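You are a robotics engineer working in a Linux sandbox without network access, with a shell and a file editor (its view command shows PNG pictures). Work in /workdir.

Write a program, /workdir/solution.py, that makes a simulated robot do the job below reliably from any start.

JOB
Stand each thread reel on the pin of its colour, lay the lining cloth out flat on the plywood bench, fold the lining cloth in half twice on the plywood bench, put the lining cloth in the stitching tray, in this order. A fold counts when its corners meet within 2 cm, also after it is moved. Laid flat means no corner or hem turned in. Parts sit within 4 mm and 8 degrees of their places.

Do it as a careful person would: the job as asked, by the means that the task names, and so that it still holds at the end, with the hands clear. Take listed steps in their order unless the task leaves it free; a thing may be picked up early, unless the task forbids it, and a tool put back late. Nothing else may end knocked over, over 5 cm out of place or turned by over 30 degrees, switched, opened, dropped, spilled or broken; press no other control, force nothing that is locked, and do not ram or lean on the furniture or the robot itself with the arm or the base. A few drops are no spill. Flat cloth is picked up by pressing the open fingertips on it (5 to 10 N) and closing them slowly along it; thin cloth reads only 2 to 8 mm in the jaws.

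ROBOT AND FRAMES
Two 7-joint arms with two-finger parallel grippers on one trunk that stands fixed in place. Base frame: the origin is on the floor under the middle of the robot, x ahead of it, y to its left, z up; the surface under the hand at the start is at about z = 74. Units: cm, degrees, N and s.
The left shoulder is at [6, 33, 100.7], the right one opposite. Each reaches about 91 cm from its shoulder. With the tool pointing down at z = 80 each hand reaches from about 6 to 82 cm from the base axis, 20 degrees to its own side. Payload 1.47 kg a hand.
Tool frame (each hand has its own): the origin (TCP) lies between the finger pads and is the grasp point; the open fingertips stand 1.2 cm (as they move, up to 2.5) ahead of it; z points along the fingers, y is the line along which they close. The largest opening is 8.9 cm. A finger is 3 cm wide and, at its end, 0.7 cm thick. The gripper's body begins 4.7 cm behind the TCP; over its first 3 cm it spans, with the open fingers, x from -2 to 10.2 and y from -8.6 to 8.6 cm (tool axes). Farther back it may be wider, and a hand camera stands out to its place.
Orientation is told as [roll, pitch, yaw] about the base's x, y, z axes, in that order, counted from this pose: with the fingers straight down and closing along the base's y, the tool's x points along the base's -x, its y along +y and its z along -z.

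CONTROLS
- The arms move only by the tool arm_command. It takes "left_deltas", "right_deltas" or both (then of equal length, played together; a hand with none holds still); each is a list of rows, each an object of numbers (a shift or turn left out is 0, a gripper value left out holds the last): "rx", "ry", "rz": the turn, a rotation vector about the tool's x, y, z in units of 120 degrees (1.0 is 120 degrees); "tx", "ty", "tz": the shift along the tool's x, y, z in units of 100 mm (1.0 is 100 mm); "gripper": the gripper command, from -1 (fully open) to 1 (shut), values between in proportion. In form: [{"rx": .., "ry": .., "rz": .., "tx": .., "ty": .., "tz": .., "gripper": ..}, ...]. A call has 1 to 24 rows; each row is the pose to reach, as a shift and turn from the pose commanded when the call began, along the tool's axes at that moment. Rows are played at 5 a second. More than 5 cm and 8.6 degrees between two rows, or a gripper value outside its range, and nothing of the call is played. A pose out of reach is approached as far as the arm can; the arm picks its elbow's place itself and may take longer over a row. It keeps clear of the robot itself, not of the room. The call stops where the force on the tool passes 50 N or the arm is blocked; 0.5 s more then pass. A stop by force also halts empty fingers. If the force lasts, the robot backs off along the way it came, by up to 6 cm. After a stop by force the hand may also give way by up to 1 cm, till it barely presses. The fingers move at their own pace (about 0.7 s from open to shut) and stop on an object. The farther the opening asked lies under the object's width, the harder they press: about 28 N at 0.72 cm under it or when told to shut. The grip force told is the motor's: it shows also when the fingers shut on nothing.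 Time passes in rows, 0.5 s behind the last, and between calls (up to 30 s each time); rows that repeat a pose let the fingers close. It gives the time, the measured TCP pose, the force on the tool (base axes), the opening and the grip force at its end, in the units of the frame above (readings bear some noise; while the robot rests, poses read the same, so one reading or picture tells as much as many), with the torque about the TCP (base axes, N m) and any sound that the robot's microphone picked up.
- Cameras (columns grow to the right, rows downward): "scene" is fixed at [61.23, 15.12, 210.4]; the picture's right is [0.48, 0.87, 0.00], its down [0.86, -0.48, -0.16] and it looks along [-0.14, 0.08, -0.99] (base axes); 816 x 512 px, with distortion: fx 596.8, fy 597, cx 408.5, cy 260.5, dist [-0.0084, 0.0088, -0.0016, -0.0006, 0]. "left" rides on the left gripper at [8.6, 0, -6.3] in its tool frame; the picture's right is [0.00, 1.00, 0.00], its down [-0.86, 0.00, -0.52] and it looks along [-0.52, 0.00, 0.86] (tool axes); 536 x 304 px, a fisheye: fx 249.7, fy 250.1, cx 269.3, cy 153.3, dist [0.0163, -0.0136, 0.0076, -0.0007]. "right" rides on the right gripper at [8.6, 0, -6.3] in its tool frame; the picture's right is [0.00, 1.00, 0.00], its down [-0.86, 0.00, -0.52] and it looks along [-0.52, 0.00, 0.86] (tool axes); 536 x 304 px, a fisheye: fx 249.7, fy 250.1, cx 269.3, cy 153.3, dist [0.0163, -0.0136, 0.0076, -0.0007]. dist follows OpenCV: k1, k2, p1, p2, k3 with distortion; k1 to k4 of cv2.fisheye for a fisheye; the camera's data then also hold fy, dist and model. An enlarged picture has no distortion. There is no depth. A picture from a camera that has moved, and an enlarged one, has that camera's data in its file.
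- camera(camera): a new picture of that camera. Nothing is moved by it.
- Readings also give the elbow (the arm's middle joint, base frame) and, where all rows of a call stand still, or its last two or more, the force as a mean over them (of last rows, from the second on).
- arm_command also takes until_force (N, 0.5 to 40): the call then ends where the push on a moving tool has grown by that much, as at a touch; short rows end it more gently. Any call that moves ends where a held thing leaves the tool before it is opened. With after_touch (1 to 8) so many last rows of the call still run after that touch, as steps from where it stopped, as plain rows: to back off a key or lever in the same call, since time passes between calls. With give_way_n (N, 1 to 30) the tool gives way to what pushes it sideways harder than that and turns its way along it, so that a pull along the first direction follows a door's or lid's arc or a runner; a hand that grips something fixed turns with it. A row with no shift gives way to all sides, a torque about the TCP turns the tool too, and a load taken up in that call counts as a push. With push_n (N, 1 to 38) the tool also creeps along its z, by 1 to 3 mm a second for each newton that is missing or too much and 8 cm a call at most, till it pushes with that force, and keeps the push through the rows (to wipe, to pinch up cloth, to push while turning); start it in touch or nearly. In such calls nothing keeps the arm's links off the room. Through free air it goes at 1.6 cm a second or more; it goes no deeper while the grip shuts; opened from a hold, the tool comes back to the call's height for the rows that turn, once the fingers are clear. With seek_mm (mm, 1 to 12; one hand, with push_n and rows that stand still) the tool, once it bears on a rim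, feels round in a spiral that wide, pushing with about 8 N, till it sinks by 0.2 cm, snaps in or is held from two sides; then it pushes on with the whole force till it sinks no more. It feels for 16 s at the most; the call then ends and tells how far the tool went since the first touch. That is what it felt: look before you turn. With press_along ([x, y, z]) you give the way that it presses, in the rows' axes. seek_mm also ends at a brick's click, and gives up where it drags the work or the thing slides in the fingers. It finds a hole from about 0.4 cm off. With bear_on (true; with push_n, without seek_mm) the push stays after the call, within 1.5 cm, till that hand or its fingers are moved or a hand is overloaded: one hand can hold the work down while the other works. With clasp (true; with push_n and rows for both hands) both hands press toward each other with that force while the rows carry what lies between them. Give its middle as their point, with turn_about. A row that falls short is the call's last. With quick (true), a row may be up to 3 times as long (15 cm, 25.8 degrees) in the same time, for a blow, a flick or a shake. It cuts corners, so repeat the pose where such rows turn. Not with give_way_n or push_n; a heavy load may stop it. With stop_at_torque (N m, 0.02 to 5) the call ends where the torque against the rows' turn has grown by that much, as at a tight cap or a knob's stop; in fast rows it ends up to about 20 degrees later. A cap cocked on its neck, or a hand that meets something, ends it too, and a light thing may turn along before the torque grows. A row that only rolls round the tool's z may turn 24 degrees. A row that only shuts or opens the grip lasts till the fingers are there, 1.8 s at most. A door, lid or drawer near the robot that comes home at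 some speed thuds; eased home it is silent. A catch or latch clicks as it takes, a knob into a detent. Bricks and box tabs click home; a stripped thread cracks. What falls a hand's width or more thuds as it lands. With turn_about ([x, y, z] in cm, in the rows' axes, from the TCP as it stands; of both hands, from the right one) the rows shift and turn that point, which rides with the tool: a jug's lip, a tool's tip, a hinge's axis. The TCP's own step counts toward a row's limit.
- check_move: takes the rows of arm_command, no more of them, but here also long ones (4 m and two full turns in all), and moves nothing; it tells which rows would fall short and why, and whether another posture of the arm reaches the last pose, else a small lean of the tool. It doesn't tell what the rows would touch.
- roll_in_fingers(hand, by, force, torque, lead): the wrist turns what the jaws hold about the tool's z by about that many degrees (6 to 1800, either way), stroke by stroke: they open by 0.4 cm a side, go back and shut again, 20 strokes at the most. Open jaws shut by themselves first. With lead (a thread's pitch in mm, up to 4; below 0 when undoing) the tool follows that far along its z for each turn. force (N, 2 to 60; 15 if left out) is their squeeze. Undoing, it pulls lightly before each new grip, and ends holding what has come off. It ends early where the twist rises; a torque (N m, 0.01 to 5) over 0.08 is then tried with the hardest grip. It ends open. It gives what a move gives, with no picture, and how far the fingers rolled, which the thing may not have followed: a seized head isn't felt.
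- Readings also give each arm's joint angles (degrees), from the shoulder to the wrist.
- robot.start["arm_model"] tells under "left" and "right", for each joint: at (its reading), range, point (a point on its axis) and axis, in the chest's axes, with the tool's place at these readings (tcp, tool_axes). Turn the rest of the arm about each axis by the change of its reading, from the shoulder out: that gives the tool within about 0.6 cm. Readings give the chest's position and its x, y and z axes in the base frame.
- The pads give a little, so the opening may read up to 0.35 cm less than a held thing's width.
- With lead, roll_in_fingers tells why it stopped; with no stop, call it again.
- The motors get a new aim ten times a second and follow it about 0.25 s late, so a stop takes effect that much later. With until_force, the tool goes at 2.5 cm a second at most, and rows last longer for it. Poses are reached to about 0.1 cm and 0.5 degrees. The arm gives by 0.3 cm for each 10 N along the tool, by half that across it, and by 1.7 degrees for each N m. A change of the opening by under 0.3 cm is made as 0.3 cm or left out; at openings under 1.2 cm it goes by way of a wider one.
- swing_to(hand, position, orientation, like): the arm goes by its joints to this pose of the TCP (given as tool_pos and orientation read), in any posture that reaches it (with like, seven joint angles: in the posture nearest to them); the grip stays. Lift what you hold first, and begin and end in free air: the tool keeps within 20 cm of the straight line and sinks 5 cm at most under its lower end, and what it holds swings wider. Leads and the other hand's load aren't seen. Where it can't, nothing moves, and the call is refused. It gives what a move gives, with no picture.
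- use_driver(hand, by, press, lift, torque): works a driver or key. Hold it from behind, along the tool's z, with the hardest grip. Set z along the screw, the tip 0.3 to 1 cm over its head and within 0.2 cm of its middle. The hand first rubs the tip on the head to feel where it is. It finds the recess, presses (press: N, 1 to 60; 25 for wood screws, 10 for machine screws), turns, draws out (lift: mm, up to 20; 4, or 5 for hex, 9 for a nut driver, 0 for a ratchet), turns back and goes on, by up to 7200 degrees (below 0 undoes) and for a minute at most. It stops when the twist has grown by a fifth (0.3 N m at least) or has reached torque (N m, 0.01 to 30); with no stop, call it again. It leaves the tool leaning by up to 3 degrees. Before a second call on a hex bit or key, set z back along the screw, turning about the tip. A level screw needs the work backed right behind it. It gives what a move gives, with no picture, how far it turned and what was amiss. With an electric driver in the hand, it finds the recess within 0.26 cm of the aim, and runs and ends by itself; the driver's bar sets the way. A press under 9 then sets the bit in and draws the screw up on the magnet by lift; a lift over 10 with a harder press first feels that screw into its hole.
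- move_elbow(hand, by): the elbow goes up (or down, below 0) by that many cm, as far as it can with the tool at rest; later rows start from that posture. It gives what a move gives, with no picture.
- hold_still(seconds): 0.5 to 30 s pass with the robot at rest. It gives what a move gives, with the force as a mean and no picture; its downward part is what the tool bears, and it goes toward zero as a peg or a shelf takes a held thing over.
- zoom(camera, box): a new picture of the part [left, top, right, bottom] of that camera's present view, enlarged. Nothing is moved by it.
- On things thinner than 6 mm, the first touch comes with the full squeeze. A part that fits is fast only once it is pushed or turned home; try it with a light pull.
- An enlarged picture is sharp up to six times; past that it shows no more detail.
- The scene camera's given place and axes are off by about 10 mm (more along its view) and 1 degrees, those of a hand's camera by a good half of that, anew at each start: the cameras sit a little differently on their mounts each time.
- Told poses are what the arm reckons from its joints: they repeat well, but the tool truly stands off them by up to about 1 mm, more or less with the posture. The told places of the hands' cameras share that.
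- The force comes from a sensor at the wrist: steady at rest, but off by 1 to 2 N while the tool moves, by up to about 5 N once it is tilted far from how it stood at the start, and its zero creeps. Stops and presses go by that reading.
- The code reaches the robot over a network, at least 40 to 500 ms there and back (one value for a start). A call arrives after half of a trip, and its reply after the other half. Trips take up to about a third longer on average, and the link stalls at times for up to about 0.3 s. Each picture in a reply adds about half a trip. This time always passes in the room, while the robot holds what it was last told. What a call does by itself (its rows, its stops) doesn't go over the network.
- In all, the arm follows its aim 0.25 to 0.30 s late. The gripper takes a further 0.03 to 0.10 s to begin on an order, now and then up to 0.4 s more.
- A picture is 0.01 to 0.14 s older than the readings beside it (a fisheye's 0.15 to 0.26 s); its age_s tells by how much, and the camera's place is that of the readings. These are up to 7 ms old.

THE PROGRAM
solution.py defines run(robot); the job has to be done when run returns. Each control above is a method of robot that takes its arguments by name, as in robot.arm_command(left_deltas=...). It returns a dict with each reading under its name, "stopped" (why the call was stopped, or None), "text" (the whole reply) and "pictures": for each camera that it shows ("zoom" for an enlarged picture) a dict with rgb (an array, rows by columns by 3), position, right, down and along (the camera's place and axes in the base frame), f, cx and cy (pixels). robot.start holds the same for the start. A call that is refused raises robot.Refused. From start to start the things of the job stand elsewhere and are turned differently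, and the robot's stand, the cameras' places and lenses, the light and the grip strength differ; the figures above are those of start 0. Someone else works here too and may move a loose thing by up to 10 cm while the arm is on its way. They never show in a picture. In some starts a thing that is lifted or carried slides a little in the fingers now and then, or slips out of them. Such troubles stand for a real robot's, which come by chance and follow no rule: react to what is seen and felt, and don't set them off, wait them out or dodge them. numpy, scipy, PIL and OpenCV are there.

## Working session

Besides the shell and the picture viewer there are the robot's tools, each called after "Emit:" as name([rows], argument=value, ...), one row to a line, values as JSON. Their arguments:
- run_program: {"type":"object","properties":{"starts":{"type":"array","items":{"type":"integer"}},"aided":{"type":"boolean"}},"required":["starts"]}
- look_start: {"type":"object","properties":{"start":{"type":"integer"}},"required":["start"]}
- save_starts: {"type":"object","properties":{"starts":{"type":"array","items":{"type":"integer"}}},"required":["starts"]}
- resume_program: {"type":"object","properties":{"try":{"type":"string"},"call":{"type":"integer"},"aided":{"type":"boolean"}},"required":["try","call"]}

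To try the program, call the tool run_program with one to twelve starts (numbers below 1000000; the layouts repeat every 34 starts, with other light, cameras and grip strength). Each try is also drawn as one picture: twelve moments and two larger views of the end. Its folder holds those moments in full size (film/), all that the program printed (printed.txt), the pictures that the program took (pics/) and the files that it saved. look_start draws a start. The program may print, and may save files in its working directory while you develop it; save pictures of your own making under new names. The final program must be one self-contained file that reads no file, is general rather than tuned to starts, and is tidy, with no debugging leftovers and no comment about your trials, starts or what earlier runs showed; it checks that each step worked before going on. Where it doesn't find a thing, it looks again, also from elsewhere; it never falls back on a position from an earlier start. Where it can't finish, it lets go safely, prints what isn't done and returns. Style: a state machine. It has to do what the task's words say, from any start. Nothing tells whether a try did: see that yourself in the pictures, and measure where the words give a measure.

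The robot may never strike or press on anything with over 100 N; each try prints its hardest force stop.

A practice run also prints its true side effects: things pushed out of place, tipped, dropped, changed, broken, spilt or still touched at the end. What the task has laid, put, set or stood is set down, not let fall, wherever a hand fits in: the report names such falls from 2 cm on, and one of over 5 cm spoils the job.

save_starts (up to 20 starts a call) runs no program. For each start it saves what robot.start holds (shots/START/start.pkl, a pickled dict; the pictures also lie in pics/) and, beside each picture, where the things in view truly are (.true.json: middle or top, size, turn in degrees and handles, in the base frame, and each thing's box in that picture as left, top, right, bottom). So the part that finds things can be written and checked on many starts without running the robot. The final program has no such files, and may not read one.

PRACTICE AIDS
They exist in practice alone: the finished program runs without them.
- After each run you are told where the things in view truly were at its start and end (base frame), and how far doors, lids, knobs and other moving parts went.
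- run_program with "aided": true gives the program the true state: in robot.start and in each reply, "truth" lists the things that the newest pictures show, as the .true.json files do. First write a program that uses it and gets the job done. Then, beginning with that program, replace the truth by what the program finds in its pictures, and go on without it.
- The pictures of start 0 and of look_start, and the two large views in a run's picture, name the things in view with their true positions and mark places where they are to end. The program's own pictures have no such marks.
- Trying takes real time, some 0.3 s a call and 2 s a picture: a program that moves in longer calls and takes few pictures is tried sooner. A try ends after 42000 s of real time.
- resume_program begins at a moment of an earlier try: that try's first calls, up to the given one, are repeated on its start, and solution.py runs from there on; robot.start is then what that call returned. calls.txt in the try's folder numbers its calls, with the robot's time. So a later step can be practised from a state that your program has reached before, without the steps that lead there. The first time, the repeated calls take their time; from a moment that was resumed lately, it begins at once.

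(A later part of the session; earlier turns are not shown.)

```bash
cd /workdir && cat dev/z.sh dev/last.sh exp/w4.py exp/olib.py exp/q.py exp/res.py exp/wlib.py | cut -c1-220; ls -lt runs | head -5
```

```text
#!/bin/bash
cd /workdir; echo "Q=dict($2)" > exp/q.py; ./build.sh exp/dbg.py exp/res.py exp/wlib.py exp/olib.py exp/q.py exp/$1.py
#!/bin/bash
cd /workdir; d=$(ls -d runs/* | tail -1); echo $d $(date +%H:%M); grep -E "PINCH|LOOK|SETB|CRASH|Error|NOTE" $d/log.txt | sed -E 's/(uneven \S+ folds \S+).*/\1/' | cut -c1-230 | uniq | tail -${1:-12}; cp $d/sheet.png tmp
def experiment(name,j):
    j.folds=1; j.cloth=j.place.cloth_outline(); k=int(np.argmin(side_middles(j.cloth.corners)[:,1]))
    end_grasp(j,k,**Q)
def rel(j,u,origin):
    C=CT(j); R=C-at(origin,74.1); R[:,:2]=R[:,:2]@np.array([u,across(u)]).T
    return f'S {length(C[:,None]-C).max():.1f} '+' '.join(','.join(f'{v:.1f}' for v in c) for c in R)
def end_grasp(j,k,script,D,force=10.,over=True,wrel=3.,short=.7,tag='',zrel=.7,lean=0.):
    """script: rows of (outer face position, opening, cant, height or None, count)"""
    b=j.body; C=j.cloth.corners; M=side_middles(C); u=across(unit(C[k-3]-C[k])); far=across(unit(C[k-2]-C[k-1])); E=M[k]
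    p0,o0=script[0][:2]; pinch=Pinch(E+(p0+o0/2)*u,u,o0,force,most_tilt=7); spot=E+(script[-1][0])*u
    goal=M[k-2]-(D-short)*far; ahead=unit(goal-spot)
    def onward(_,turn):
        end=turn.turned(wrap(bearing(far)-bearing(u)),turn.pos).leaning(-lean*ahead); opened=end.touching(at(goal,BENCH_Z+zrel),wrel)
        yield 0.,[turn.touching(at(spot+.5*ahead,BENCH_Z+2.5)),turn.touching(at(spot+7.*ahead,BENCH_Z+10.-.4*(D-4.4))),end.touching(at(goal-10.*ahead,BENCH_Z+10.-.4*(D-4.4))),
                  end.touching(at(goal-2.3*ahead,BENCH_Z+3.5)),end.touching(at(goal,BENCH_Z+zrel)),opened,opened.at_height(TRAVEL_Z)]
    R=cheapest(j.cloth_routes({h:j.pinch_options(h,[pinch],way(0.),onward)}) for h in HANDS)
    if not R: log('NOTE no route'); return
    hand=R[0].hand; turn=R[0].note[1]; j.approach(R); C0=CT(j); near=np.argsort((C0[:,:2]-E)@u)[:2]
    aims,heights=j.press({hand:R[0].note},{hand:o0}); z=heights[hand]
    def row(p,o,c,h): return turn.leaning(c*u).touching(at(E+(p+o/2)*u,z if h is None else BENCH_Z+h),o),o
    def moved(): return np.round(((CT(j)-C0)[near][:,:2]@u),1)
    last=script[0]; track=[row(*last[:4])]; out=[]
    for s in script[1:]:
        if s=='|':
            r=b.play({hand:track},aims); aims={hand:track[-1][0]}; out.append(f'{moved()} w{b.opening(hand)} F{b.force(hand)[2]:.0f}'+(' STOP' if r['stopped'] else '')); snap(j,hand,tag+f' w{b.opening(hand)}',(168,130,36
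        for t in np.linspace(0,1,s[4]+1)[1:]: track.append(row(*[(1-t)*x+t*y for x,y in zip(last[:3],s[:3])],s[3]))
        last=s
    r=b.play({hand:track},aims); j.holding={hand:R[0].note}; out.append(f'{moved()} w{b.opening(hand)}'+(' STOP' if r['stopped'] else ''))
    up,*rest,down,opened,clear=legs(R,2)
    b.attempt({**up,'speed':6.},rest[0],speed=12.); out.append(f'up {np.round(CT(j)[near][:,2]-74.1,1)} w{b.opening(hand)}'); snap(j,hand,tag+' up',(108,40,428,280)); log('NOTE',tag,*out,sep=' | ')
    b.attempt(*rest[1:],{**down,'speed':5.},speed=12.); snap(j,hand,'down',(148,110,388,290))
    j.release(down,opened,wrel); j.cloth=j.place.cloth_outline(); o=j.cloth
    C=CT(j); log('NOTE end',rel(j,far,np.delete(C,near,0)[:,:2].mean(0)),f'{o.area:.0f}',o.sides); snap_scene(j,'end')
Q=dict(script=[(.9,8.6,0,None),(2.6,6.9,0,None,5),'|',(2.6,6.9,16,None,3),(2.6,3.4,30,None,5),(2.6,3.4,0,None,5),'|',(5.6,.4,0,None,7),(6.,0,0,.3,3)],D=6.3,wrel=5.,tag='V2')

MOMENTS={'035_54:214': {'cams': {'scene': [[0.22043299486759615, -0.3550772660483711, 0.4424832158203254, 0.3586561301137584, 0.9675744669912706, -0.2493565285961421, 0.18512200081490748], [4.8948140144348145, 0.16216659
class _Proxy:
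    def __init__(s,r,start): s._r,s.start=r,start
    def __getattr__(s,k): return getattr(s._r,k)
def resumed(robot):
    st=dict(robot.start); st.update(robot.hold_still(seconds=.5)); pics={}
    for c in('left','right','scene'):
        r=robot.camera(camera=c); pics[c]=r['pictures'][c]
    st['pictures']=pics; st['truth']=r.get('truth',[])
    name=min(MOMENTS,key=lambda k:abs(MOMENTS[k]['t']+2-st['time_s'])); M=MOMENTS[name]; log('MOMENT',name,st['time_s'])
    global find_bench,_t0
    _t0=_time.time()
    fb=find_bench; find_bench=lambda v:np.array(M['corner'])
    j=Job(_Proxy(robot,st)); p=j.place; find_bench=fb
    for c,(e,w) in M['cams'].items(): p.cameras[c].error=np.array(e); p.cameras[c].wood=np.array(w,np.float32)
    p.doubt=0.; p.tray=Frame(np.array(M['tray'][:2]),M['tray'][2]); p.board=M['board'] and Frame(np.array(M['board'][:2]),M['board'][2])
    for t in truth(j.body,'stitching tray'):
        if 'centre' in t and length(np.array(t['centre'][:2])-p.tray.centre)>1.5: log('TRAY MOVED',t)
    for c,t in zip(COLOURS,truth(j.body,'thread reel')):
        if t['centre'][2]>78.5: p.seated=set(COLOURS)
        else: p.standing[c]=np.array(t['centre'])+[0,0,2.8]
    _json.dump({k:v for k,v in M.items() if k!='t'},open('calib.json','w'))
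    j.begin_cloth(); _cloth[0]=1
    return name,j
def CT(j): return np.array(cloth_truth(j.body)['own_corners'])
def run(robot):
    try: experiment(*resumed(robot))
    except _Watchdog: print('WATCHDOG')
    except Exception: log('CRASH',_tb.format_exc()); print(_tb.format_exc()[-600:])

from PIL import Image
_shots=[]
def _add(r,tag):
    s=min(400/r.shape[1],300/r.shape[0]); im=np.zeros((300,400,3),np.uint8); r=cv2.resize(r,None,fx=s,fy=s,interpolation=cv2.INTER_AREA)[:300,:400]; im[:r.shape[0],:r.shape[1]]=r
    cv2.putText(im,tag,(4,16),0,.5,(255,255,0),1); _shots.append(im); sheet()
def snap(j,hand,tag='',box=(148,110,388,290)):
    r=j.body.call('zoom',camera=hand,box=list(box))['pictures']['zoom']['rgb']; _add(np.clip(255*(r/255.)**.8,0,255).astype(np.uint8),tag)
def snap_at(j,hand,point,tag='',half=60):
    v=j.place.view(hand,j.body.call('camera',camera=hand)['pictures'][hand]); c=v.pixels(np.array(point,float),anywhere=True); c=np.clip(c,[half*4/3,half],[535-half*4/3,303-half])
    snap(j,hand,tag,[int(x) for x in(c[0]-half*4/3,c[1]-half,c[0]+half*4/3,c[1]+half)])
def snap_scene(j,tag=''):
    c=j.cloth.rim; _add(j.place.look_closer(at(c[::5,None]+4*spokes(8),74.)).picture['rgb'],tag)
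def sheet(n=4):
    s=_shots+[0*_shots[0]]*(-len(_shots)%n)
    Image.fromarray(np.vstack([np.hstack(s[k:k+n]) for k in range(0,len(s),n)])).save('sheet.png')
def CT(j): return np.array(cloth_truth(j.body)['own_corners'])
def note(j,tag):
    C=CT(j); log('NOTE',tag,f'S {length(C[:,None]-C).max():.1f}',' '.join(','.join(f'{v:.1f}' for v in c) for c in C),cloth_truth(j.body)['top_z'],[j.body.opening(h) for h in HANDS])
def scooping(turn,spot,z,opening):
    """the lower finger's tip at a spot"""
    y=turn.axes[:,1]; y=y*np.sign(y[2])
    return turn.touching(at(spot+opening/2*y[:2],z),opening)
def goto(j,hand,poses,opening=6.):
    r=j.body.best_route(hand,[(k,p if isinstance(p,list) else [p]) for k,p in enumerate(poses)],opening,j.place.blocks()); j.body.travel(r,j.place.overall(80.)); return r
def ruck(j,hand,spot,sweep,op,to,force):
    b=j.body; pinch=Pinch(spot,sweep,op,force,most_tilt=7)
    R=j.cloth_routes({hand:j.pinch_options(hand,[pinch],way(0.),lambda p,t:[(0.,[])])}); j.approach(R); turn=R[0].note[1]
    aims,heights=j.press({hand:R[0].note},{hand:op}); z=heights[hand]
    steps=[(o,z) for o in(op,*np.linspace(op,to,round(1.5+1.6*(op-to))),to)]+[(to+.4,z+.8),(to+1.,z+2.),(to+1.5,z+4.),(to+1.5,z+7.),(to+1.5,z+10)]
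    b.check(b.play({hand:[(pinch.pose(turn,o,h),o) for o,h in steps]},aims))
def strokes(j,grips,plan,rise,tags=True):
    """plan: for each hand the (from,to) openings of its strokes"""
    b=j.body; aims,heights=j.press(grips,{h:plan[h][0][0] for h in grips}); tracks={}
    n=len(next(iter(plan.values())))
    for k in range(n):
        for h,(pinch,turn) in grips.items():
            op,to=plan[h][k]; z=heights[h]; steps=[]
            if k: was=plan[h][k-1][1]; steps=[(was,BENCH_Z+.3),(was+.5,BENCH_Z+.9),((was+op)/2,BENCH_Z+1.1),(op,BENCH_Z+1.1),(op,BENCH_Z+1.1),(op,BENCH_Z+.4),(op,z)]
            steps+=[(o,z) for o in(op,*np.linspace(op,to,8),to)]
            tracks[h]=[(pinch.pose(turn,o,y),o) for o,y in steps]
        b.check(b.play(tracks,aims)); aims={h:t[-1][0] for h,t in tracks.items()}
        if tags: snap(j,'right',f'stroke {k}',(168,130,368,280)); note(j,'stroke')
    for h,(pinch,turn) in grips.items():
        to=plan[h][-1][1]; tracks[h]=[(pinch.pose(turn,o,BENCH_Z+y),o) for o,y in[(to,.3),(to,rise),(to,rise),*[(o,rise) for o in np.linspace(to,0,6)],(0,rise),(0,rise)]]
    b.check(b.play(tracks,aims)); j.holding=dict(grips)
    if tags: snap(j,'right','shut',(168,130,368,280)); snap(j,'left','shut',(168,130,368,280)); note(j,'shut')
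total 932
drwxr-xr-x 4 agent agent 4096 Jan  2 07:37 063_start54
drwxr-xr-x 4 agent agent 4096 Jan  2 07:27 062_start54
drwxr-xr-x 4 agent agent 4096 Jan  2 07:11 061_start54
drwxr-xr-x 4 agent agent 4096 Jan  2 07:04 060_start54
```

```bash
cd /workdir && sed -n 270,315p src/h_cloth.py; cat src/z_main.py; cat exp/dbg.py exp/quick.py exp/x12.py | cut -c1-220
```

```text
        cloth, stuck = self.cloth, self.tries["stuck"] % 4
        spread = cloth.area > 0.8 * CLOTH_AREA
        wanted = [180.0] if self.laid_away else [0.0] if stuck == 2 else [90.0, -90.0, 180.0][:2 + (cloth.area < 0.9 * CLOTH_AREA and not stuck)]

        def worth(pair):
            side = unit(pair[0].point + pair[1].point - 2 * cloth.rim.mean(0))
            return cloth.worth(*pair) * (1.6 + stuck if spread and any(side @ way(angle) > 0.7 for angle in wanted) else 1.0)

        pairs = sorted(((a, b) for a, b in itertools.combinations(cloth.tips, 2) if length(a.point - b.point) > 17), key=worth, reverse=True)
        for pair in pairs[:8] if spread else pairs[stuck // 2:8 * (stuck < 3)]:
            yield [dict(zip(HANDS, pair)), dict(zip(HANDS, pair[::-1]))]
        for tip in sorted(cloth.tips, key=lambda tip: -tip.quality):
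            yield [{hand: tip} for hand in HANDS]

    def lift_cloth(self):
        """Takes the cloth by what look like the ends of an edge, holds it up and stretches it."""
        body = self.body
        self.tries["stuck"] = 0 if self.cloth.area > 1.04 * self.lifted_area else self.tries["stuck"] + 1
        self.folds, self.cloth_steps, self.lifted_area = 0, 0, self.cloth.area
        hang = self.places_to_lay(CLOTH_SIDES[0])[0].place([24.0, 0.0])
        routes = next(filter(None, (cheapest(self.lift_routes(tips, hang, backward) for tips in ways)
                                    for ways in self.lift_choices() for backward in (False, True))), None)
        if not routes:
            raise Setback("no hand can take the lining cloth")
        if not self.take(routes):
            missed = {route.hand: route.note for route in routes if route.hand not in self.holding}
            body.move({hand: body.pose(hand).raised(4.0) for hand in missed})
            self.pinch({hand: (replace(pinch, spot=pinch.spot + 2.0 * unit(self.cloth.rim.mean(0) - pinch.spot)), turn)
                        for hand, (pinch, turn) in missed.items()})
        if len(self.holding) < len(routes):
            raise Setback("the lining cloth is not in the fingers")
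        body.move(*legs(routes, 2))
        for route in routes:
            body.raise_elbow(route.hand)
        if len(routes) == 2:
            spare = (np.hypot(*CLOTH_SIDES) - 6.0 - length(routes[0].keys[-1].tips - routes[1].keys[-1].tips)) / 2
            body.attempt({route.hand: route.keys[-1].shifted([0.0, SIDE[route.hand] * spare]) for route in routes}, until_force=2.5)
        return self.lay_cloth

    def lay_options(self, frame, width, away, drags):
        """For each holding hand, the ways to trail the cloth out in a frame, away from the robot or
        toward it. Without drags it is draped over the bench's edge."""
        hem = width + 2 * CORNER_INSET
        span = CLOTH_SIDES[int(hem < np.mean(CLOTH_SIDES))]
        back, hang = frame.axes[0] * (-1 if away else 1), span - 2.3 + 4.0 * (hem < 32.0)
        options = {}


# ---------------------------------------------------------------- the state machine

MOST_STATES, MOST_SETBACKS, MOST_SECONDS = 400, 40, 3000.0
CLOTH_STEPS = ("laid out flat", "folded once", "folded twice", "in the stitching tray")


class Job(ReelStates, ClothStates):
    """Each state does one step, checks it and returns the next state. A setback leads to the
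    fallback state of the present part of the job."""

    def __init__(self, robot):
        self.body = Body(robot)
        self.place = Workplace(self.body)
        self.fallback = self.survey
        self.tries = Counter()
        self.colour = self.hand = self.tilt = self.spot = self.lying = None
        self.last_seen = at(self.place.corner + [25.0, 95.0], BENCH_Z)
        self.gripping, self.barred = False, []
        self.cloth = self.crease = None
        self.holding = {}
        self.folds = self.cloth_steps = self.lifted_area = 0
        self.laid_away = False

    def run(self):
        state = self.survey
        for _ in range(MOST_STATES):
            if not state or self.tries["setbacks"] > MOST_SETBACKS or self.body.readings["time_s"] > MOST_SECONDS:
                break
            try:
                state = self.enter(state)
            except (Setback, self.body.robot.Refused):
                self.tries["setbacks"] += 1
                state = self.fallback
        if state:
            self.give_up()
        for colour in set(COLOURS) - self.place.seated:
            print(f"Not done: the {colour} reel is not on its pin.")
        for step in CLOTH_STEPS[self.cloth_steps:]:
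            print(f"Not done: the lining cloth is not {step}.")

    def enter(self, state):
        return state()

    def give_up(self):
        """Sets down what a hand holds and takes both hands up."""
        body = self.body
        holders = [self.hand] if self.gripping else list(self.holding)
        with suppress(Setback, body.robot.Refused):
            if holders:
                body.attempt({hand: body.pose(hand).at_height(BENCH_Z + 3.5) for hand in holders}, until_force=3)
            body.attempt({"open": dict.fromkeys(HANDS, PINCH_OPENING), "wait": 0.8})
            for hand in HANDS:
                body.withdraw(hand, TRAVEL_Z, self.place.furniture())


def run(robot):
    Job(robot).run()


import time as _time, json as _json, traceback as _tb
np.set_printoptions(precision=2,suppress=True,linewidth=200)
_t0=_time.time()
_log=open('log.txt','w')
_n=[0]
LIMIT=[3300,900]
class _Watchdog(BaseException): pass
_states=[0]; _cloth=[0]
def log(*a,**k): print(*a,file=_log,flush=True,**k)
def truth(b,name): return [t for t in b.readings.get('truth',[]) if t['name']==name]
def cloth_truth(b):
    c=truth(b,'lining cloth')
    return c[0] if c else None
_jl=open('joints.jsonl','w')
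_call=Body.call
def _logged(self,control,**a):
    if _time.time()-_t0>LIMIT[0] or _n[0]>LIMIT[1]:
        log('WATCHDOG'); raise _Watchdog()
    _n[0]+=1; before={h:self.joints(h) for h in HANDS}
    try: r=_call(self,control,**a)
    except self.robot.Refused as e:
        log(f'  #{_n[0]} REFUSED',e); raise
    _jl.write(_json.dumps({'n':_n[0],'control':control,'args':a,**{k:v for k,v in r.items() if k not in('pictures',)}})+'\n'); _jl.flush()
    if control in('camera','zoom'):
        log(f"  #{_n[0]} {control} {a['camera']}")
        for p in r['pictures'].values(): p['n']=_n[0]
        return r
    s=f"  #{_n[0]} [{r.get('time_s',0):.1f}s real {_time.time()-_t0:.0f} cpu {_time.process_time():.0f}] {control[:5]} { {k:v for k,v in a.items() if isinstance(v,(int,float))} or ''}"
    for h in HANDS:
        if h+'_deltas' in a or a.get('hand')==h:
            p=self.pose(h); s+=f" {h[0].upper()} {p.pos} h{p.heading:.0f} l{np.round(p.lean)} w{self.opening(h)} F{self.force(h)} T{np.round(np.array(r[h+'_wrist_torque'])@p.axes,2)}"
            if 'like' in a: s+=f" dq {np.abs(self.joints(h)-before[h]).max():.0f} off {np.abs(self.joints(h)-a['like']).max():.1f}"
    log(s)
    ex=[l for l in r['text'].split('\n') if not l.startswith(('left_','right_','chest','time_s','left joints','right joints','taken','stops so far','hardest'))]
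    if ex: log('       ',' '.join(ex)[:260])
    c=cloth_truth(self)
    if c and _cloth[0] and control=='arm_command': log('      C',' '.join(','.join(map(str,p)) for p in c['own_corners']),c['lies_open'],c['top_z'])
    return r
Body.call=_logged
_enter=Job.enter
def _entered(self,state):
    _states[0]+=1
    if _states[0]>600 or _time.time()-_t0>LIMIT[0]:
        log('WATCHDOG'); raise _Watchdog()
    log('STATE',state.__name__,*([self.colour,self.hand,self.tilt,self.spot] if 'reel' in state.__name__ else []))
    try: nxt=_enter(self,state)
    except (Setback,self.body.robot.Refused) as e:
        log('SETBACK',e); raise
    except Exception:
        log('CRASH',_tb.format_exc()); raise
    if state.__name__=='begin_cloth': _cloth[0]=1
    if state.__name__=='look_at_cloth':
        o=self.cloth; c=cloth_truth(self.body)
        log(f'  LOOK #{_n[0]} area {o.area:.0f} sides {o.sides} uneven {o.unevenness:.1f} folds {self.cloth_steps-1 if self.cloth_steps else None} stuck {self.tries["stuck"]}',c and (c['lies_open'],c['own_corners']))
    if state.__name__ in('survey','begin_cloth'):
        p=self.place
        for c in p.cameras.values(): log('CAM',c.name,c.error)
        log('PLACE',p.corner,p.tray,p.board,p.standing)
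        _json.dump({'cams':{c.name:[c.error.tolist(),c.wood.tolist()] for c in p.cameras.values()},'corner':p.corner.tolist(),'tray':[*p.tray.centre,p.tray.yaw],'board':p.board and [*p.board.centre,p.board.yaw]},open('ca
    if state.__name__=='find_reel': log('  LYING',self.lying,self.place.standing.get(self.colour))
    if self.body.readings.get('truth') and 'reel' in state.__name__ and state.__name__ not in('choose_reel','plan_reel'):
        log('  TRUTH',[(*t['centre'],t['tilt']) for t in truth(self.body,'thread reel')])
    return nxt
Job.enter=_entered
_pinch=Job.pinch
def _pinched(self,grips):
    _pinch(self,grips)
    for h,(p,t) in grips.items(): log(f'  PINCH {h} spot {p.spot} in {bearing(p.sweep):.0f} ridge {not p.anchored} open {p.opening} F {p.force} h{t.heading:.0f} lean {np.round(t.lean)} -> w {self.body.opening(h)}')
Job.pinch=_pinched
_trail=Job.trail_down
def _trailed(self,routes,speed):
    r=routes[0]; d=r.keys[-3].tips-r.keys[-7].tips
    log(f'  TRAIL hands {len(routes)} dir {bearing(d):.0f} run {length(d[:2]):.0f}',*[f'{r.hand} {r.keys[-3].tips} h{r.keys[-3].heading:.0f} l{np.round(r.keys[-3].lean)}' for r in routes])
    _trail(self,routes,speed)
Job.trail_down=_trailed
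_run=run
def run(robot):
    try: _run(robot)
    except _Watchdog: print('WATCHDOG')

# practice only: stand the loose reels aside instead of pinning them
def _choose(self):
    p=self.place
    for c in COLOURS:
        if self.tries[c]<8 and (c not in p.standing or p.standing[c][1]<p.board.centre[1]-5):
            self.colour=c; self.tries[c]+=1
            if c not in p.standing: return self.find_reel
            for tilt in GRIP_TILTS:
                if not self.reel_route('left',p.standing[c],tilt,REEL_OPENING): continue
                for x in (52,58,46,64,40):
                    s=at([x,p.board.centre[1]+10],79.6)
                    if min(length(s[:2]-t[:2]) for t in p.standing.values())>5 and self.reel_route('left',s,tilt,REEL_OPENING):
                        self.hand,self.tilt,self.spot='left',tilt,s; return self.take_reel
            return self.choose_reel
    return self.begin_cloth
_choose.__name__='choose_reel'
Job.choose_reel=_choose

LIMIT[:]=[2600,3000]
_rng=np.random.default_rng()
_c=lambda *a:a[_rng.integers(len(a))]
def draw():
    c=_c
    P.update(op=c(8.,8.6),inset=c(.5,1.),stagger=c(.3,.8),draped=c(True,True,False),dop=c(7.,8.),dridge=True)
    log('PARAM',{k:P[k] for k in('op','inset','stagger','draped','dop')})
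_look=Job.look_at_cloth
def _look2(self):
    n=_look(self)
    if n is None: log('DONE'); n=self.lift_cloth
    if n==self.fold_once: draw()
    return n
_look2.__name__='look_at_cloth'
Job.look_at_cloth=_look2
P['gates']=(.9,1.5,2.0,2.5)
MOST_SECONDS=9000
```

```bash
cd /workdir && ls old/src_033 old/src_036; sed -n 1,60p old/src_036/h_cloth.py | cut -c1-200; grep -n "def " old/src_036/h_cloth.py
```

```text
old/src_033:
a_head.py
b_arm.py
c_body.py
d_view.py
e_find.py
e_outline.py
f_world.py
g_reels.py
h_cloth.py
z_main.py

old/src_036:
a_head.py
b_arm.py
c_body.py
d_view.py
e_find.py
e_outline.py
f_world.py
g_reels.py
h_cloth.py
z_main.py


# ---------------------------------------------------------------- states: the cloth

PINCH_OPENING, RIDGE_OPENING = 5.5, 5.0
FINGER_THICKNESS, CORNER_INSET = 0.7, 2.0
OVER_DEPTH, DRAG_DEPTH = 4.4, 6.5  # how much of an edge is swept up to fold it over, and to drag the cloth
ARM_GIVE = 0.035  # cm for each newton
TOUCH = 15.0  # N, ends a move that meets something unforeseen
CLOTH_AREA = CLOTH_SIDES[0] * CLOTH_SIDES[1]
P = dict(edge=1.0, flip=False, near=1.5, depth=4.0, height=2.5, lean=0.0, slack=0.8, drape=True, folddrag=(4.0, 5.0), flat=0.9, overreels=20.0)


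@dataclass(frozen=True)
class Pinch:
    """Both fingers pressed on the cloth, to meet at a spot. They move evenly; or one stays on the
    spot, higher by a step, while the other sweeps toward it."""
    spot: np.ndarray
    sweep: np.ndarray
    opening: float
    force: float = 10.0
    step: float = None

    def pose(self, turn, opening, z):
        if self.step is None:
            return turn.touching(at(self.spot, z), opening)
        tip = math.degrees(math.asin(self.step / (max(opening, 2.0) + 2 * FINGER_THICKNESS)))
        return turn.leaning(tip * self.sweep).touching(at(self.spot - opening / 2 * self.sweep, z), opening)

    @staticmethod
    def at_side(corners, k, depth, step):
        """The pinch that sweeps up all layers of a folded cloth at the middle of a side."""
        inward = across(unit(corners[k - 3] - corners[k]))
        return Pinch(side_middles(corners)[k] + depth * inward, inward, depth + 1.5, 20.0, step)


def side_middles(corners):
    return (corners + np.roll(corners, -1, 0)) / 2


def rectangle(low, high):
    return np.array([low, (high[0], low[1]), high, (low[0], high[1])], float)


def filling(low, high):
    """Points all over a rectangle."""
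    return np.stack(np.meshgrid(*np.linspace(low, high, 15).T), -1).reshape(-1, 2)


def trail(hang, first, last):
    """Runs and heights by which a hanging cloth is begun to be laid down: it is dragged when its
    hem first touches, so that this trails, and again at last."""
    touch = hang + first + last
    return [(touch + 1.5, hang + 1.5), (touch - 1.5, hang - 1.5), (touch - 1.5 - first, hang - 3.5)]


def drape(hang, edge):
    """The same for a cloth that is let down beyond the bench's edge and drawn up over it."""
    return [(edge + 2.5, hang + 2.0), (edge + 2.5, hang - 5.5), (edge - 0.45 * hang, 0.58 * hang)]

24:    def pose(self, turn, opening, z):
31:    def at_side(corners, k, depth, step):
37:def side_middles(corners):
41:def rectangle(low, high):
45:def filling(low, high):
50:def trail(hang, first, last):
57:def drape(hang, edge):
62:def distinct(frames, costs, count):
71:def legs(routes, first, last=None):
76:def cheapest(plans):
83:    def begin_cloth(self):
88:    def look_at_cloth(self):
102:    def overhangs(self):
108:    def folds_seen(self):
121:    def cloth_routes(self, options, **how):
128:    def pinch_options(self, hand, pinches, outboard, onward, most_tilt=42):
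142:    def press(self, grips, openings):
147:        def poses(z):
158:    def pinch(self, grips):
171:    def note_holds(self):
174:    def approach(self, routes):
183:    def take(self, routes):
189:    def spread(self, grips):
201:    def release(self, down, opened, opening):
209:    def trailing(self, hand, goal, back, turn, runs, lean, opening):
217:    def trail_down(self, routes, speed):
226:    def places_to_lay(self, width, aheads=(3.0, 5.5, 8.0, 11.0, 14.0), yaws=range(-20, 21, 4)):
237:    def lift_routes(self, tips, hang):
252:            def onward(pinch, turn, arm=self.body.arm[hand], swing=swing * (width > 0), midway=midway, end=end):
264:    def lift_choices(self):
275:    def lift_cloth(self):
297:    def lay_routes(self, frame, width, away, drags):
313:    def lay_cloth(self):
340:    def draw_back(self):
349:        def onward(pinch, turn):
370:    def places_for_strip(self, half, lie):
391:    def hang_routes(self, pinches, frame, back, half, draped):
403:                def onward(pinch, turn, hand=hand, end=end, runs=runs):
411:    def first_fold_routes(self):
429:    def fold_hanging(self):
444:    def over_routes(self, corners, k, foresight):
451:        def onward(_, turn):
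463:    def fold_over(self):
482:    def entries(self, spot, forward):
494:    def drag_routes(self, corners, k):
507:            def onward(_, turn, path=path, goal=goal, back=back):
521:    def drag_to_tray(self):
535:    def recover_cloth(self):
```

```bash
cd /workdir && awk '/def over_routes/,/def recover_cloth/' old/src_036/h_cloth.py | cut -c1-200; awk '/def pinch\(/,/def note_holds/' old/src_036/h_cloth.py | cut -c1-200
```

```text
    def over_routes(self, corners, k, foresight):
        """Routes for a hand to take the middle of a strip's end and lay it on the other end; with
        foresight only if the cloth can then be dragged into the tray."""
        pinch, far = Pinch.at_side(corners, k, OVER_DEPTH, 0.17), across(unit(corners[k - 2] - corners[k - 1]))
        goal = side_middles(corners)[k - 2] - (OVER_DEPTH - 0.7) * far
        ahead = unit(goal - pinch.spot)

        def onward(_, turn):
            end = turn.turned(wrap(bearing(far) - bearing(pinch.sweep)), turn.pos)
            opened = end.touching(at(goal, BENCH_Z + 0.7), 3.0)
            yield 0.0, [turn.touching(at(pinch.spot + 0.5 * ahead, BENCH_Z + 2.5)), turn.touching(at(pinch.spot + 8.0 * ahead, BENCH_Z + 10.0)),
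                        end.touching(at(goal - 12.0 * ahead, BENCH_Z + 10.0)), end.touching(at(goal - 2.3 * ahead, BENCH_Z + 3.5)),
                        end.touching(at(goal, BENCH_Z + 0.7)), opened, opened.at_height(TRAVEL_Z)]

        folded = np.array([side_middles(corners)[k - 1], side_middles(corners)[k - 3], corners[k - 2], corners[k - 1]])
        if foresight and not self.drag_routes(folded, 0):
            return []
        return cheapest(self.cloth_routes({hand: self.pinch_options(hand, [pinch], way(0.0), onward, 16)}) for hand in HANDS)

    def fold_over(self):
        """The second fold: the end nearer to the tray is laid on the other, so that the fold faces the tray."""
        corners, sides = self.cloth.corners, self.cloth.sides
        short = int(np.argmin(sides[:2] + sides[2:]))
        ends = sorted((short, short + 2), key=lambda k: length(side_middles(corners)[k] - self.place.tray.centre))
        routes = next(filter(None, (self.over_routes(corners, k, foresight) for foresight in (True, False) for k in ends)), None)
        if not routes:
            return self.lift_cloth
        if not self.take(routes):
            raise Setback("the lining cloth is not in the fingers")
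        self.folds, self.crease = 2, -routes[0].note[0].sweep
        up, *over, down, opened, _ = legs(routes, 2)
        self.body.move({**up, "speed": 6.0}, *over, speed=12.0)
        self.body.move(down, until_force=TOUCH)
        self.release(down, opened, 3.0)
        return self.look_at_cloth

    # Putting it away.

    def entries(self, spot, forward):
        """For the tray's sides: how much a drag from a spot has to turn to come in there, the way out
        over that side, the point outside it to come by, and the side's number; the least turn first."""
        tray, found = self.place.tray, []
        for quarter in range(4):
            back = way(tray.yaw + 90 * quarter)
            gate = tray.place(TRAY_BAY) + (BAY_TO_OUTSIDE[quarter] + 5.5) * back
            chord = bearing(gate - spot)
            turn = abs(wrap(chord - bearing(forward))) + abs(wrap(bearing(-back) - chord))
            found.append((turn + P["overreels"] * (quarter == 1), back, gate, quarter))
        return sorted(found, key=lambda entry: entry[0])

    def drag_routes(self, corners, k):
        """Routes for a hand to take the folded cloth at the middle of a side and drag it over the tray's rim."""
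        pinch, bay = Pinch.at_side(corners, k, DRAG_DEPTH, 0.25), self.place.tray.place(TRAY_BAY)
        span = length(side_middles(corners)[k - 2] - side_middles(corners)[k])
        for turning_needed, back, gate, quarter in self.entries(pinch.spot, -pinch.sweep):
            half, over = TRAY_BAY_HALF[quarter % 2], (SEATED_TOP_Z if quarter == 1 else TRAY_RIM_Z) + 6.5
            goal = bay - (half - DRAG_DEPTH - min(3.0, 2 * half - span - 2.5)) * back
            third = length(gate - pinch.spot) / 3
            curve = BPoly(np.array([pinch.spot, pinch.spot - third * pinch.sweep, gate + third * back, gate])[:, None], [0.0, 1.0])
            path = [(curve(t), BENCH_Z + z, unit(curve(t, 1))) for t, z in zip(np.linspace(0.2, 1.0, 5), (4.0, 4.0, 4.0, 7.0, 10.0))]
            path += [(gate - 7.0 * back, over, -back), (bay + (half - 3.5) * back, over, -back), (goal + 3.0 * back, TRAY_FLOOR_Z + 5.0, -back),
                     (goal - 0.5 * back, TRAY_FLOOR_Z + 4.5, -back), (goal, TRAY_FLOOR_Z + 0.7, -back)]

            def onward(_, turn, path=path, goal=goal, back=back):
                poses = [turn.leaning(-15.0 * pinch.sweep).touching(at(pinch.spot - 0.5 * pinch.sweep, BENCH_Z + 2.5))]
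                for point, z, forward in path:
                    leaning = turn.turned(wrap(bearing(forward) - bearing(-pinch.sweep)), turn.pos).leaning(30.0 * forward)
                    poses.append(leaning.touching(at(point, z)))
                opened = poses[-1].touching(at(goal - 2.2 * back, TRAY_FLOOR_Z + 0.7), 5.0)
                yield 0.0, poses + [opened, opened.at_height(TRAVEL_Z)]

            routes = turning_needed < 130 and cheapest(
                self.cloth_routes({hand: self.pinch_options(hand, [pinch], way(0.0), onward, 16)}) for hand in HANDS)
            if routes:
                return routes
        return []

    def drag_to_tray(self):
        """Drags the folded cloth by its last fold, so that it hangs no more than the rim demands."""
        corners = self.cloth.corners
        routes = self.drag_routes(corners, int(np.argmax(side_middles(corners) @ self.crease)))
        if not routes:
            return self.lift_cloth
        if not self.take(routes):
            raise Setback("the lining cloth is not in the fingers")
        up, *along, down, opened, _ = legs(routes, 2)
        self.body.move({**up, "speed": 6.0}, *along, speed=9.0)
        self.body.move(down, until_force=TOUCH)
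        self.release(down, opened, 5.0)
        return self.look_at_cloth

    def recover_cloth(self):
    def pinch(self, grips):
        """Presses the open fingers on the cloth, shuts them along the bench and eases off."""
        aims, heights = self.press(grips, {hand: pinch.opening for hand, (pinch, _) in grips.items()})
        count = round(4 + 1.4 * max(pinch.opening for pinch, _ in grips.values()))
        tracks = {}
        for hand, (pinch, turn) in grips.items():
            openings = [pinch.opening, *np.linspace(pinch.opening, 0.0, count), 0.0, 0.0]
            tracks[hand] = [(pinch.pose(turn, opening, heights[hand] if opening > 0.3 else BENCH_Z + 0.2), opening)
                            for opening in openings]
        self.holding = {**self.holding, **grips}
        self.body.check(self.body.play(tracks, aims))
        self.note_holds()

    def note_holds(self):
```

```bash
cd /workdir && cat src/a_head.py src/c_body.py | cut -c1-200
```

```text
import itertools
import math
from collections import Counter
from contextlib import suppress
from dataclasses import dataclass, replace
from functools import cached_property

import cv2
import numpy as np
from scipy import ndimage
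from scipy.interpolate import BPoly
from scipy.optimize import least_squares
from scipy.spatial.transform import Rotation

HANDS = ("left", "right")
SIDE = {"left": 1.0, "right": -1.0}
OTHER = {"left": "right", "right": "left"}
UP = np.array([0.0, 0.0, 1.0])
MAX_OPENING = 8.9

# Sizes of the things of the job, in cm.
BENCH_Z, BENCH_DEPTH, BENCH_WIDTH = 74.0, 79.0, 116.5
BOARD_HALF, BOARD_THICKNESS = (15.0, 4.0), 0.9
REEL_RADIUS, REEL_HEIGHT, BORE_RADIUS = 1.5, 5.6, 0.46
TRAY_HALF, TRAY_RIM_Z, TRAY_FLOOR_Z = (14.0, 19.0), 77.5, 74.5
TRAY_BAY, TRAY_BAY_HALF = (0.0, -3.5), (13.0, 14.5)
BAY_TO_OUTSIDE = (14.0, 22.5, 14.0, 15.5)  # the second is over the pins
PIN_ROW, PIN_SPACING, PIN_TOP_Z = 14.7, 5.4, 79.5
DISC_RADIUS, DISC_Z = 2.2, 76.0
SEATED_TOP_Z = DISC_Z + REEL_HEIGHT
CLOTH_SIDES, CLOTH_THICKNESS = (37.1, 43.0), 0.2
COLOURS = ("pink", "black", "white", "blue", "yellow")


def unit(v):
    v = np.asarray(v, float)
    return v / np.maximum(np.linalg.norm(v, axis=-1, keepdims=True), 1e-9)


def length(v):
    return np.linalg.norm(np.asarray(v, float), axis=-1)


def wrap(angle):
    return (angle + 180.0) % 360.0 - 180.0


def bearing(v):
    return math.degrees(math.atan2(v[1], v[0]))


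def way(angle):
    return np.array([math.cos(math.radians(angle)), math.sin(math.radians(angle))])


def across(v):
    return np.array([-v[1], v[0]])


def at(xy, z):
    """Points of the plan, put at a height."""
    xy = np.asarray(xy, float)[..., :2]
    return np.concatenate([xy, np.broadcast_to(np.asarray(z, float)[..., None], xy.shape[:-1] + (1,))], -1)


def turning(vector):
    """The matrix of a rotation vector in degrees."""
    return cv2.Rodrigues(np.radians(np.asarray(vector, float)))[0]


def spokes(count):
    angles = np.arange(count) * 2 * np.pi / count
    return np.column_stack([np.cos(angles), np.sin(angles)])


# ---------------------------------------------------------------- motion

SWIVELS = (0.0, -25.0, 25.0)


class Setback(Exception):
    """A step has not gone as planned; the state machine looks again and decides anew."""


class NoWay(Setback):
    """An arm can't get where it should; it has touched nothing."""


def block(centre, half=(0.0, 0.0), top=300.0, bottom=0.0, yaw=0.0, rounding=0.0):
    """An upright obstacle: a box in the plan, grown by rounding."""
    return [centre[0], centre[1], *half, *way(yaw), rounding, bottom, top]


def gaps(points, blocks):
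    """The distance of each point from the nearest block; below zero inside."""
    nearest = np.full(points.shape[:-1], np.inf)
    for x, y, half_x, half_y, c, s, rounding, bottom, top in blocks:
        dx, dy = points[..., 0] - x, points[..., 1] - y
        a, b = np.abs(c * dx + s * dy) - half_x, np.abs(c * dy - s * dx) - half_y
        side = np.hypot(np.maximum(a, 0), np.maximum(b, 0)) + np.minimum(np.maximum(a, b), 0) - rounding
        over = np.maximum(points[..., 2] - top, bottom - points[..., 2])
        gap = np.hypot(np.maximum(side, 0), np.maximum(over, 0)) + np.minimum(np.maximum(side, over), 0)
        nearest = np.minimum(nearest, gap)
    return nearest


def apart(balls, other_balls):
    """The room to spare between the balls of the two arms, for each pair of postures."""
    (middles, radii), (others, other_radii) = balls, other_balls
    squares = (np.square(middles).sum(2)[:, :, None] + np.square(others).sum(2)[:, None]
               - 2 * middles @ others.transpose(0, 2, 1))
    return (np.sqrt(np.maximum(squares, 0)) - radii[:, None] - other_radii).min((1, 2)) - 2.0


def between(keys, counts):
    """The poses along key poses, so many to each leg."""
    return [a.blend(b, k / n) for a, b, n in zip(keys, keys[1:], counts) for k in range(1, n + 1)]


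def steps_needed(a, b, shift, turn):
    turned = abs(b.heading - a.heading) + length(np.subtract(b.lean, a.lean))
    return max(1, math.ceil(max(length(b.pos - a.pos) / shift, turned / turn)))


def leg_counts(options):
    """How many poses each leg needs to be checked at, whichever of the options is taken."""
    return np.max([[steps_needed(a, b, 4.0, 12.0) for a, b in zip(keys, keys[1:])]
                   for _, keys, *_ in options], 0).astype(int)


@dataclass
class Route:
    """Key poses for a hand, the postures along them, and the least room to spare in cm."""
    hand: str
    keys: list
    postures: np.ndarray
    room: float
    cost: float
    note: object = None

    @property
    def price(self):
        return self.cost + 40 * max(0.0, 1.0 - self.room)


def total_price(routes):
    return sum(route.price for route in routes)


class Body:
    """The two arms: their readings, and moves that keep clear of the blocks around them."""

    MARGINS = np.repeat([2.0, 0.7, 0.1], [len(ARM_BALLS), len(HAND_BALLS), 2 * len(FINGER_BALLS)])

    def __init__(self, robot):
        self.robot = robot
        self.readings = dict(robot.start)
        self.arm = {h: Arm(h, robot.start["chest position"]) for h in HANDS}

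    def call(self, control, **arguments):
        reply = getattr(self.robot, control)(**arguments)
        self.readings.update(reply)
        return reply

    @staticmethod
    def check(reply):
        if reply["stopped"]:
            raise Setback(reply["stopped"])

    def opening(self, hand):
        return self.readings[hand + "_width"]

    def force(self, hand):
        return np.array(self.readings[hand + "_ft_force"])

    def joints(self, hand):
        return np.array(self.readings[hand + "_joint angles"], float)

    def pose(self, hand):
        """The measured pose; its heading is unwound as the wrist joint is."""
        turn = Rotation.from_euler("xyz", self.readings[hand + "_orientation"], degrees=True)
        pose = Pose.from_axes(self.readings[hand + "_tool_pos"], turn.as_matrix() * [-1.0, 1.0, -1.0])
        return self.arm[hand].unwound(pose, self.joints(hand)[6])

    # Planning.

    def room(self, hand, postures, opening, blocks, other=None):
        """For each posture, the room to spare among blocks and beside the other arm's postures."""
        middles, radii = self.arm[hand].balls(postures.reshape(-1, 7), opening)
        spare = gaps(middles, blocks) - radii - self.MARGINS
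        solid = len(ARM_BALLS) + len(HAND_BALLS)
        above = middles[:, :solid, 2] - BENCH_Z - (radii + self.MARGINS)[:solid]
        hand_and_upper_arm = ((middles[:, len(ARM_BALLS):], radii[len(ARM_BALLS):]), (middles[:, :UPPER_ARM], radii[:UPPER_ARM]))
        room = np.min([spare.min(1), above.min(1), apart(*hand_and_upper_arm) + 1.0], 0)
        if other is not None:
            room = np.minimum(room, apart((middles, radii), self.arm[OTHER[hand]].balls(other.reshape(-1, 7), opening)))
        return room.reshape(postures.shape[:-1])

    def routes(self, hand, options, opening, blocks, other=None, counts=None, onward=False):
        """The routes for those options that a hand can follow, from any posture or onward from its
        present one. An option is a cost, a list of key poses and perhaps a note."""
        arm = self.arm[hand]
        if onward:
            swivels, first = np.zeros(len(options)), np.tile(self.joints(hand), (len(options), 1))
        else:
            swivels = np.repeat(SWIVELS, len(options))
            first, reached = arm.solve([option[1][0] for option in options] * len(SWIVELS), swivels)
            options = list(itertools.compress(options * len(SWIVELS), reached))
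            swivels, first = swivels[reached], first[reached]
        if not options:
            return []
        counts = leg_counts(options) if counts is None else counts
        postures, kept = arm.follow(first, [between(option[1], counts) for option in options])
        if not kept.any():
            return []
        rooms = self.room(hand, postures[kept], opening, blocks, other).min(1)
        return [Route(hand, options[k][1], postures[k], room, options[k][0] + abs(swivels[k]) / 10, *options[k][2:])
                for k, room in zip(np.flatnonzero(kept), rooms)]

    def clear_route(self, hand, options, opening, blocks, **how):
        """The cheapest route with room to spare, or None."""
        options = sorted(options, key=lambda option: option[0])
        for first in range(0, len(options), 40):
            routes = [r for r in self.routes(hand, options[first:first + 40], opening, blocks, **how) if r.room > 0]
            if routes:
                return min(routes, key=lambda route: route.price)
        return None

    def best_route(self, hand, options, opening, blocks):
        """The same beside the other arm as it stands; there has to be one."""
        route = self.clear_route(hand, options, opening, blocks, other=self.joints(OTHER[hand]))
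        if route is None:
            raise NoWay(f"no clear route for the {hand} hand")
        return route

    def routes_together(self, options, opening, blocks, **how):
        """The cheapest routes that hands can follow in step, given options for each; none if there are none."""
        counts = leg_counts(itertools.chain(*options.values()))
        choices = []
        for hand in sorted(options, reverse=True):
            choices.append([route for route in self.routes(hand, options[hand], opening, blocks, counts=counts, **how)
                            if route.room > 0])
            if not choices[-1]:
                return []
        balls = {id(route): self.arm[route.hand].balls(route.postures, opening) for route in itertools.chain(*choices)}
        for routes in sorted(itertools.product(*choices), key=total_price)[:400]:
            first = routes[0]
            if all(apart(balls[id(first)], balls[id(route)]).min() > 0 for route in routes[1:]):
                return list(routes)
        return []

    def swing_room(self, hand, starts, ends, blocks):
        """The room to spare along swings between postures."""
        shares = np.linspace(0.0, 1.0, 17)[:, None]
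        postures = starts[:, None] * (1 - shares) + ends[:, None] * shares
        return self.room(hand, postures, self.opening(hand), blocks, self.joints(OTHER[hand]))

    # Moving.

    def swing(self, hand, posture, splits=3):
        """Goes to a posture by the joints, in parts if the tool would stray far from a straight line."""
        arm = self.arm[hand]
        postures = np.linspace(self.joints(hand), posture, 9)
        pos, axes = arm.tool(*arm.links(postures))
        strays = length(pos - np.linspace(pos[0], pos[-1], 9)).max() > 19 or pos[:, 2].min() < pos[::8, 2].min() - 4
        if not (strays and splits):
            orientation = Rotation.from_matrix(axes[-1] * [-1.0, 1.0, -1.0]).as_euler("xyz", degrees=True)
            try:
                return self.check(self.call("swing_to", hand=hand, position=pos[-1].tolist(),
                                            orientation=orientation.tolist(), like=posture.tolist()))
            except self.robot.Refused as refusal:
                if not splits:
                    raise NoWay(str(refusal)) from refusal
        self.swing(hand, postures[4], splits - 1)
        return self.swing(hand, posture, splits - 1)

    def travel(self, route, blocks):
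        """Swings a hand to the beginning of a route, by way of another posture if need be."""
        hand, arm = route.hand, self.arm[route.hand]
        start, end = self.joints(hand)[None], route.postures[:1]
        direct = self.swing_room(hand, start, end, blocks)[0]
        needed = min(direct[0] - 0.5, direct[-1] - 0.5, 0.0)
        if direct.min() < needed:
            here, there = self.pose(hand), route.keys[0]
            poses = [here.blend(there, t).shifted([ahead, aside, up]) for aside in (0.0, -12.0)
                     for ahead in (0.0, 10.0, -12.0) for up in (4.0, 10.0, -5.0, 18.0) for t in (0.5, 0.0, 1.0)]
            stops, reached = arm.solve(poses * len(SWIVELS), np.repeat(SWIVELS, len(poses)))
            followed, kept = arm.follow(start.repeat(len(poses), 0), [between([here, pose], [8]) for pose in poses])
            stops, reached = np.vstack([stops, followed[:, -1]]), np.concatenate([reached, kept])
            room = np.minimum(self.swing_room(hand, start, stops, blocks), self.swing_room(hand, stops, end, blocks))
            room = np.where(reached, np.minimum(room.min(1), needed), -np.inf)
            if max(room.max(), direct.min()) < needed - 1.0:
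                raise NoWay(f"no clear way for the {hand} arm")
            if room.max() > direct.min():
                self.swing(hand, stops[room.argmax()])
        self.swing(hand, end[0])

    def raise_elbow(self, hand):
        """Brings an elbow that has drifted aside back up; the tool stays where it is."""
        if abs(self.joints(hand)[2]) > 25.0:
            with suppress(self.robot.Refused):
                self.call("move_elbow", hand=hand, by=12.0)

    def withdraw(self, hand, height, blocks):
        """Takes a hand up to a height, by the way that leaves most room."""
        here = self.pose(hand)
        ends = [here.at_height(max(height, here.pos[2])).shifted(by) for by in [(0.0, 0.0), *5.0 * spokes(8)]]
        starts = np.tile(self.joints(hand), (len(ends), 1))
        postures, kept = self.arm[hand].follow(starts, [between([here, end], [6]) for end in ends])
        room = self.room(hand, postures, self.opening(hand), blocks, self.joints(OTHER[hand]))
        self.attempt({hand: ends[np.argmax(np.minimum(room, 0.0).mean(1) + kept)]}, speed=12.0)

    def play(self, tracks, aims=None, **options):
        """Plays lists of (pose, opening), a list for each hand, and returns the last reply. Hands
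        that press on something go on from the aims that they were last given."""
        count = len(next(iter(tracks.values())))
        aims = aims or {h: self.pose(h) for h in tracks}
        for first in range(0, count, 24):
            rows = {h + "_deltas": self.rows(t[first - 1][0] if first else aims[h], t[first:first + 24])
                    for h, t in tracks.items()}
            reply = self.call("arm_command", **rows, **options)
            if reply["stopped"]:
                break
        return reply

    @staticmethod
    def rows(now, track):
        back = now.axes.T
        rows = []
        for pose, opening in track:
            shift = back @ (pose.pos - now.pos) / 10.0
            turn = Rotation.from_matrix(back @ pose.axes).as_rotvec(degrees=True) / 120.0
            row = dict(zip(("tx", "ty", "tz", "rx", "ry", "rz"), map(float, (*shift, *turn))))
            if opening is not None:
                row["gripper"] = float(np.clip(1.0 - 2.0 * opening / MAX_OPENING, -1.0, 1.0))
            rows.append(row)
        return rows

    def attempt(self, *legs, speed=22.0, **options):
        """Goes through legs and returns the last reply. A leg maps hands to poses and may hold
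        "speed" (cm/s), "open" (hands to openings) and "wait" (seconds at its end)."""
        hands = [h for h in HANDS if any(h in leg or h in leg.get("open", {}) for leg in legs)]
        last = {h: self.pose(h) for h in hands}
        tracks = {h: [] for h in hands}
        for leg in legs:
            goal = {h: leg.get(h, last[h]) for h in hands}
            count = max(steps_needed(last[h], goal[h], leg.get("speed", speed) / 5.0, 7.5) for h in hands)
            for h in hands:
                poses = between([last[h], goal[h]], [count]) + [goal[h]] * round(5 * leg.get("wait", 0))
                tracks[h] += [(pose, leg.get("open", {}).get(h)) for pose in poses]
            last = goal
        return self.play(tracks, **options)

    def move(self, *legs, **options):
        """The same for a move that must not be stopped."""
        self.check(self.attempt(*legs, **options))
```

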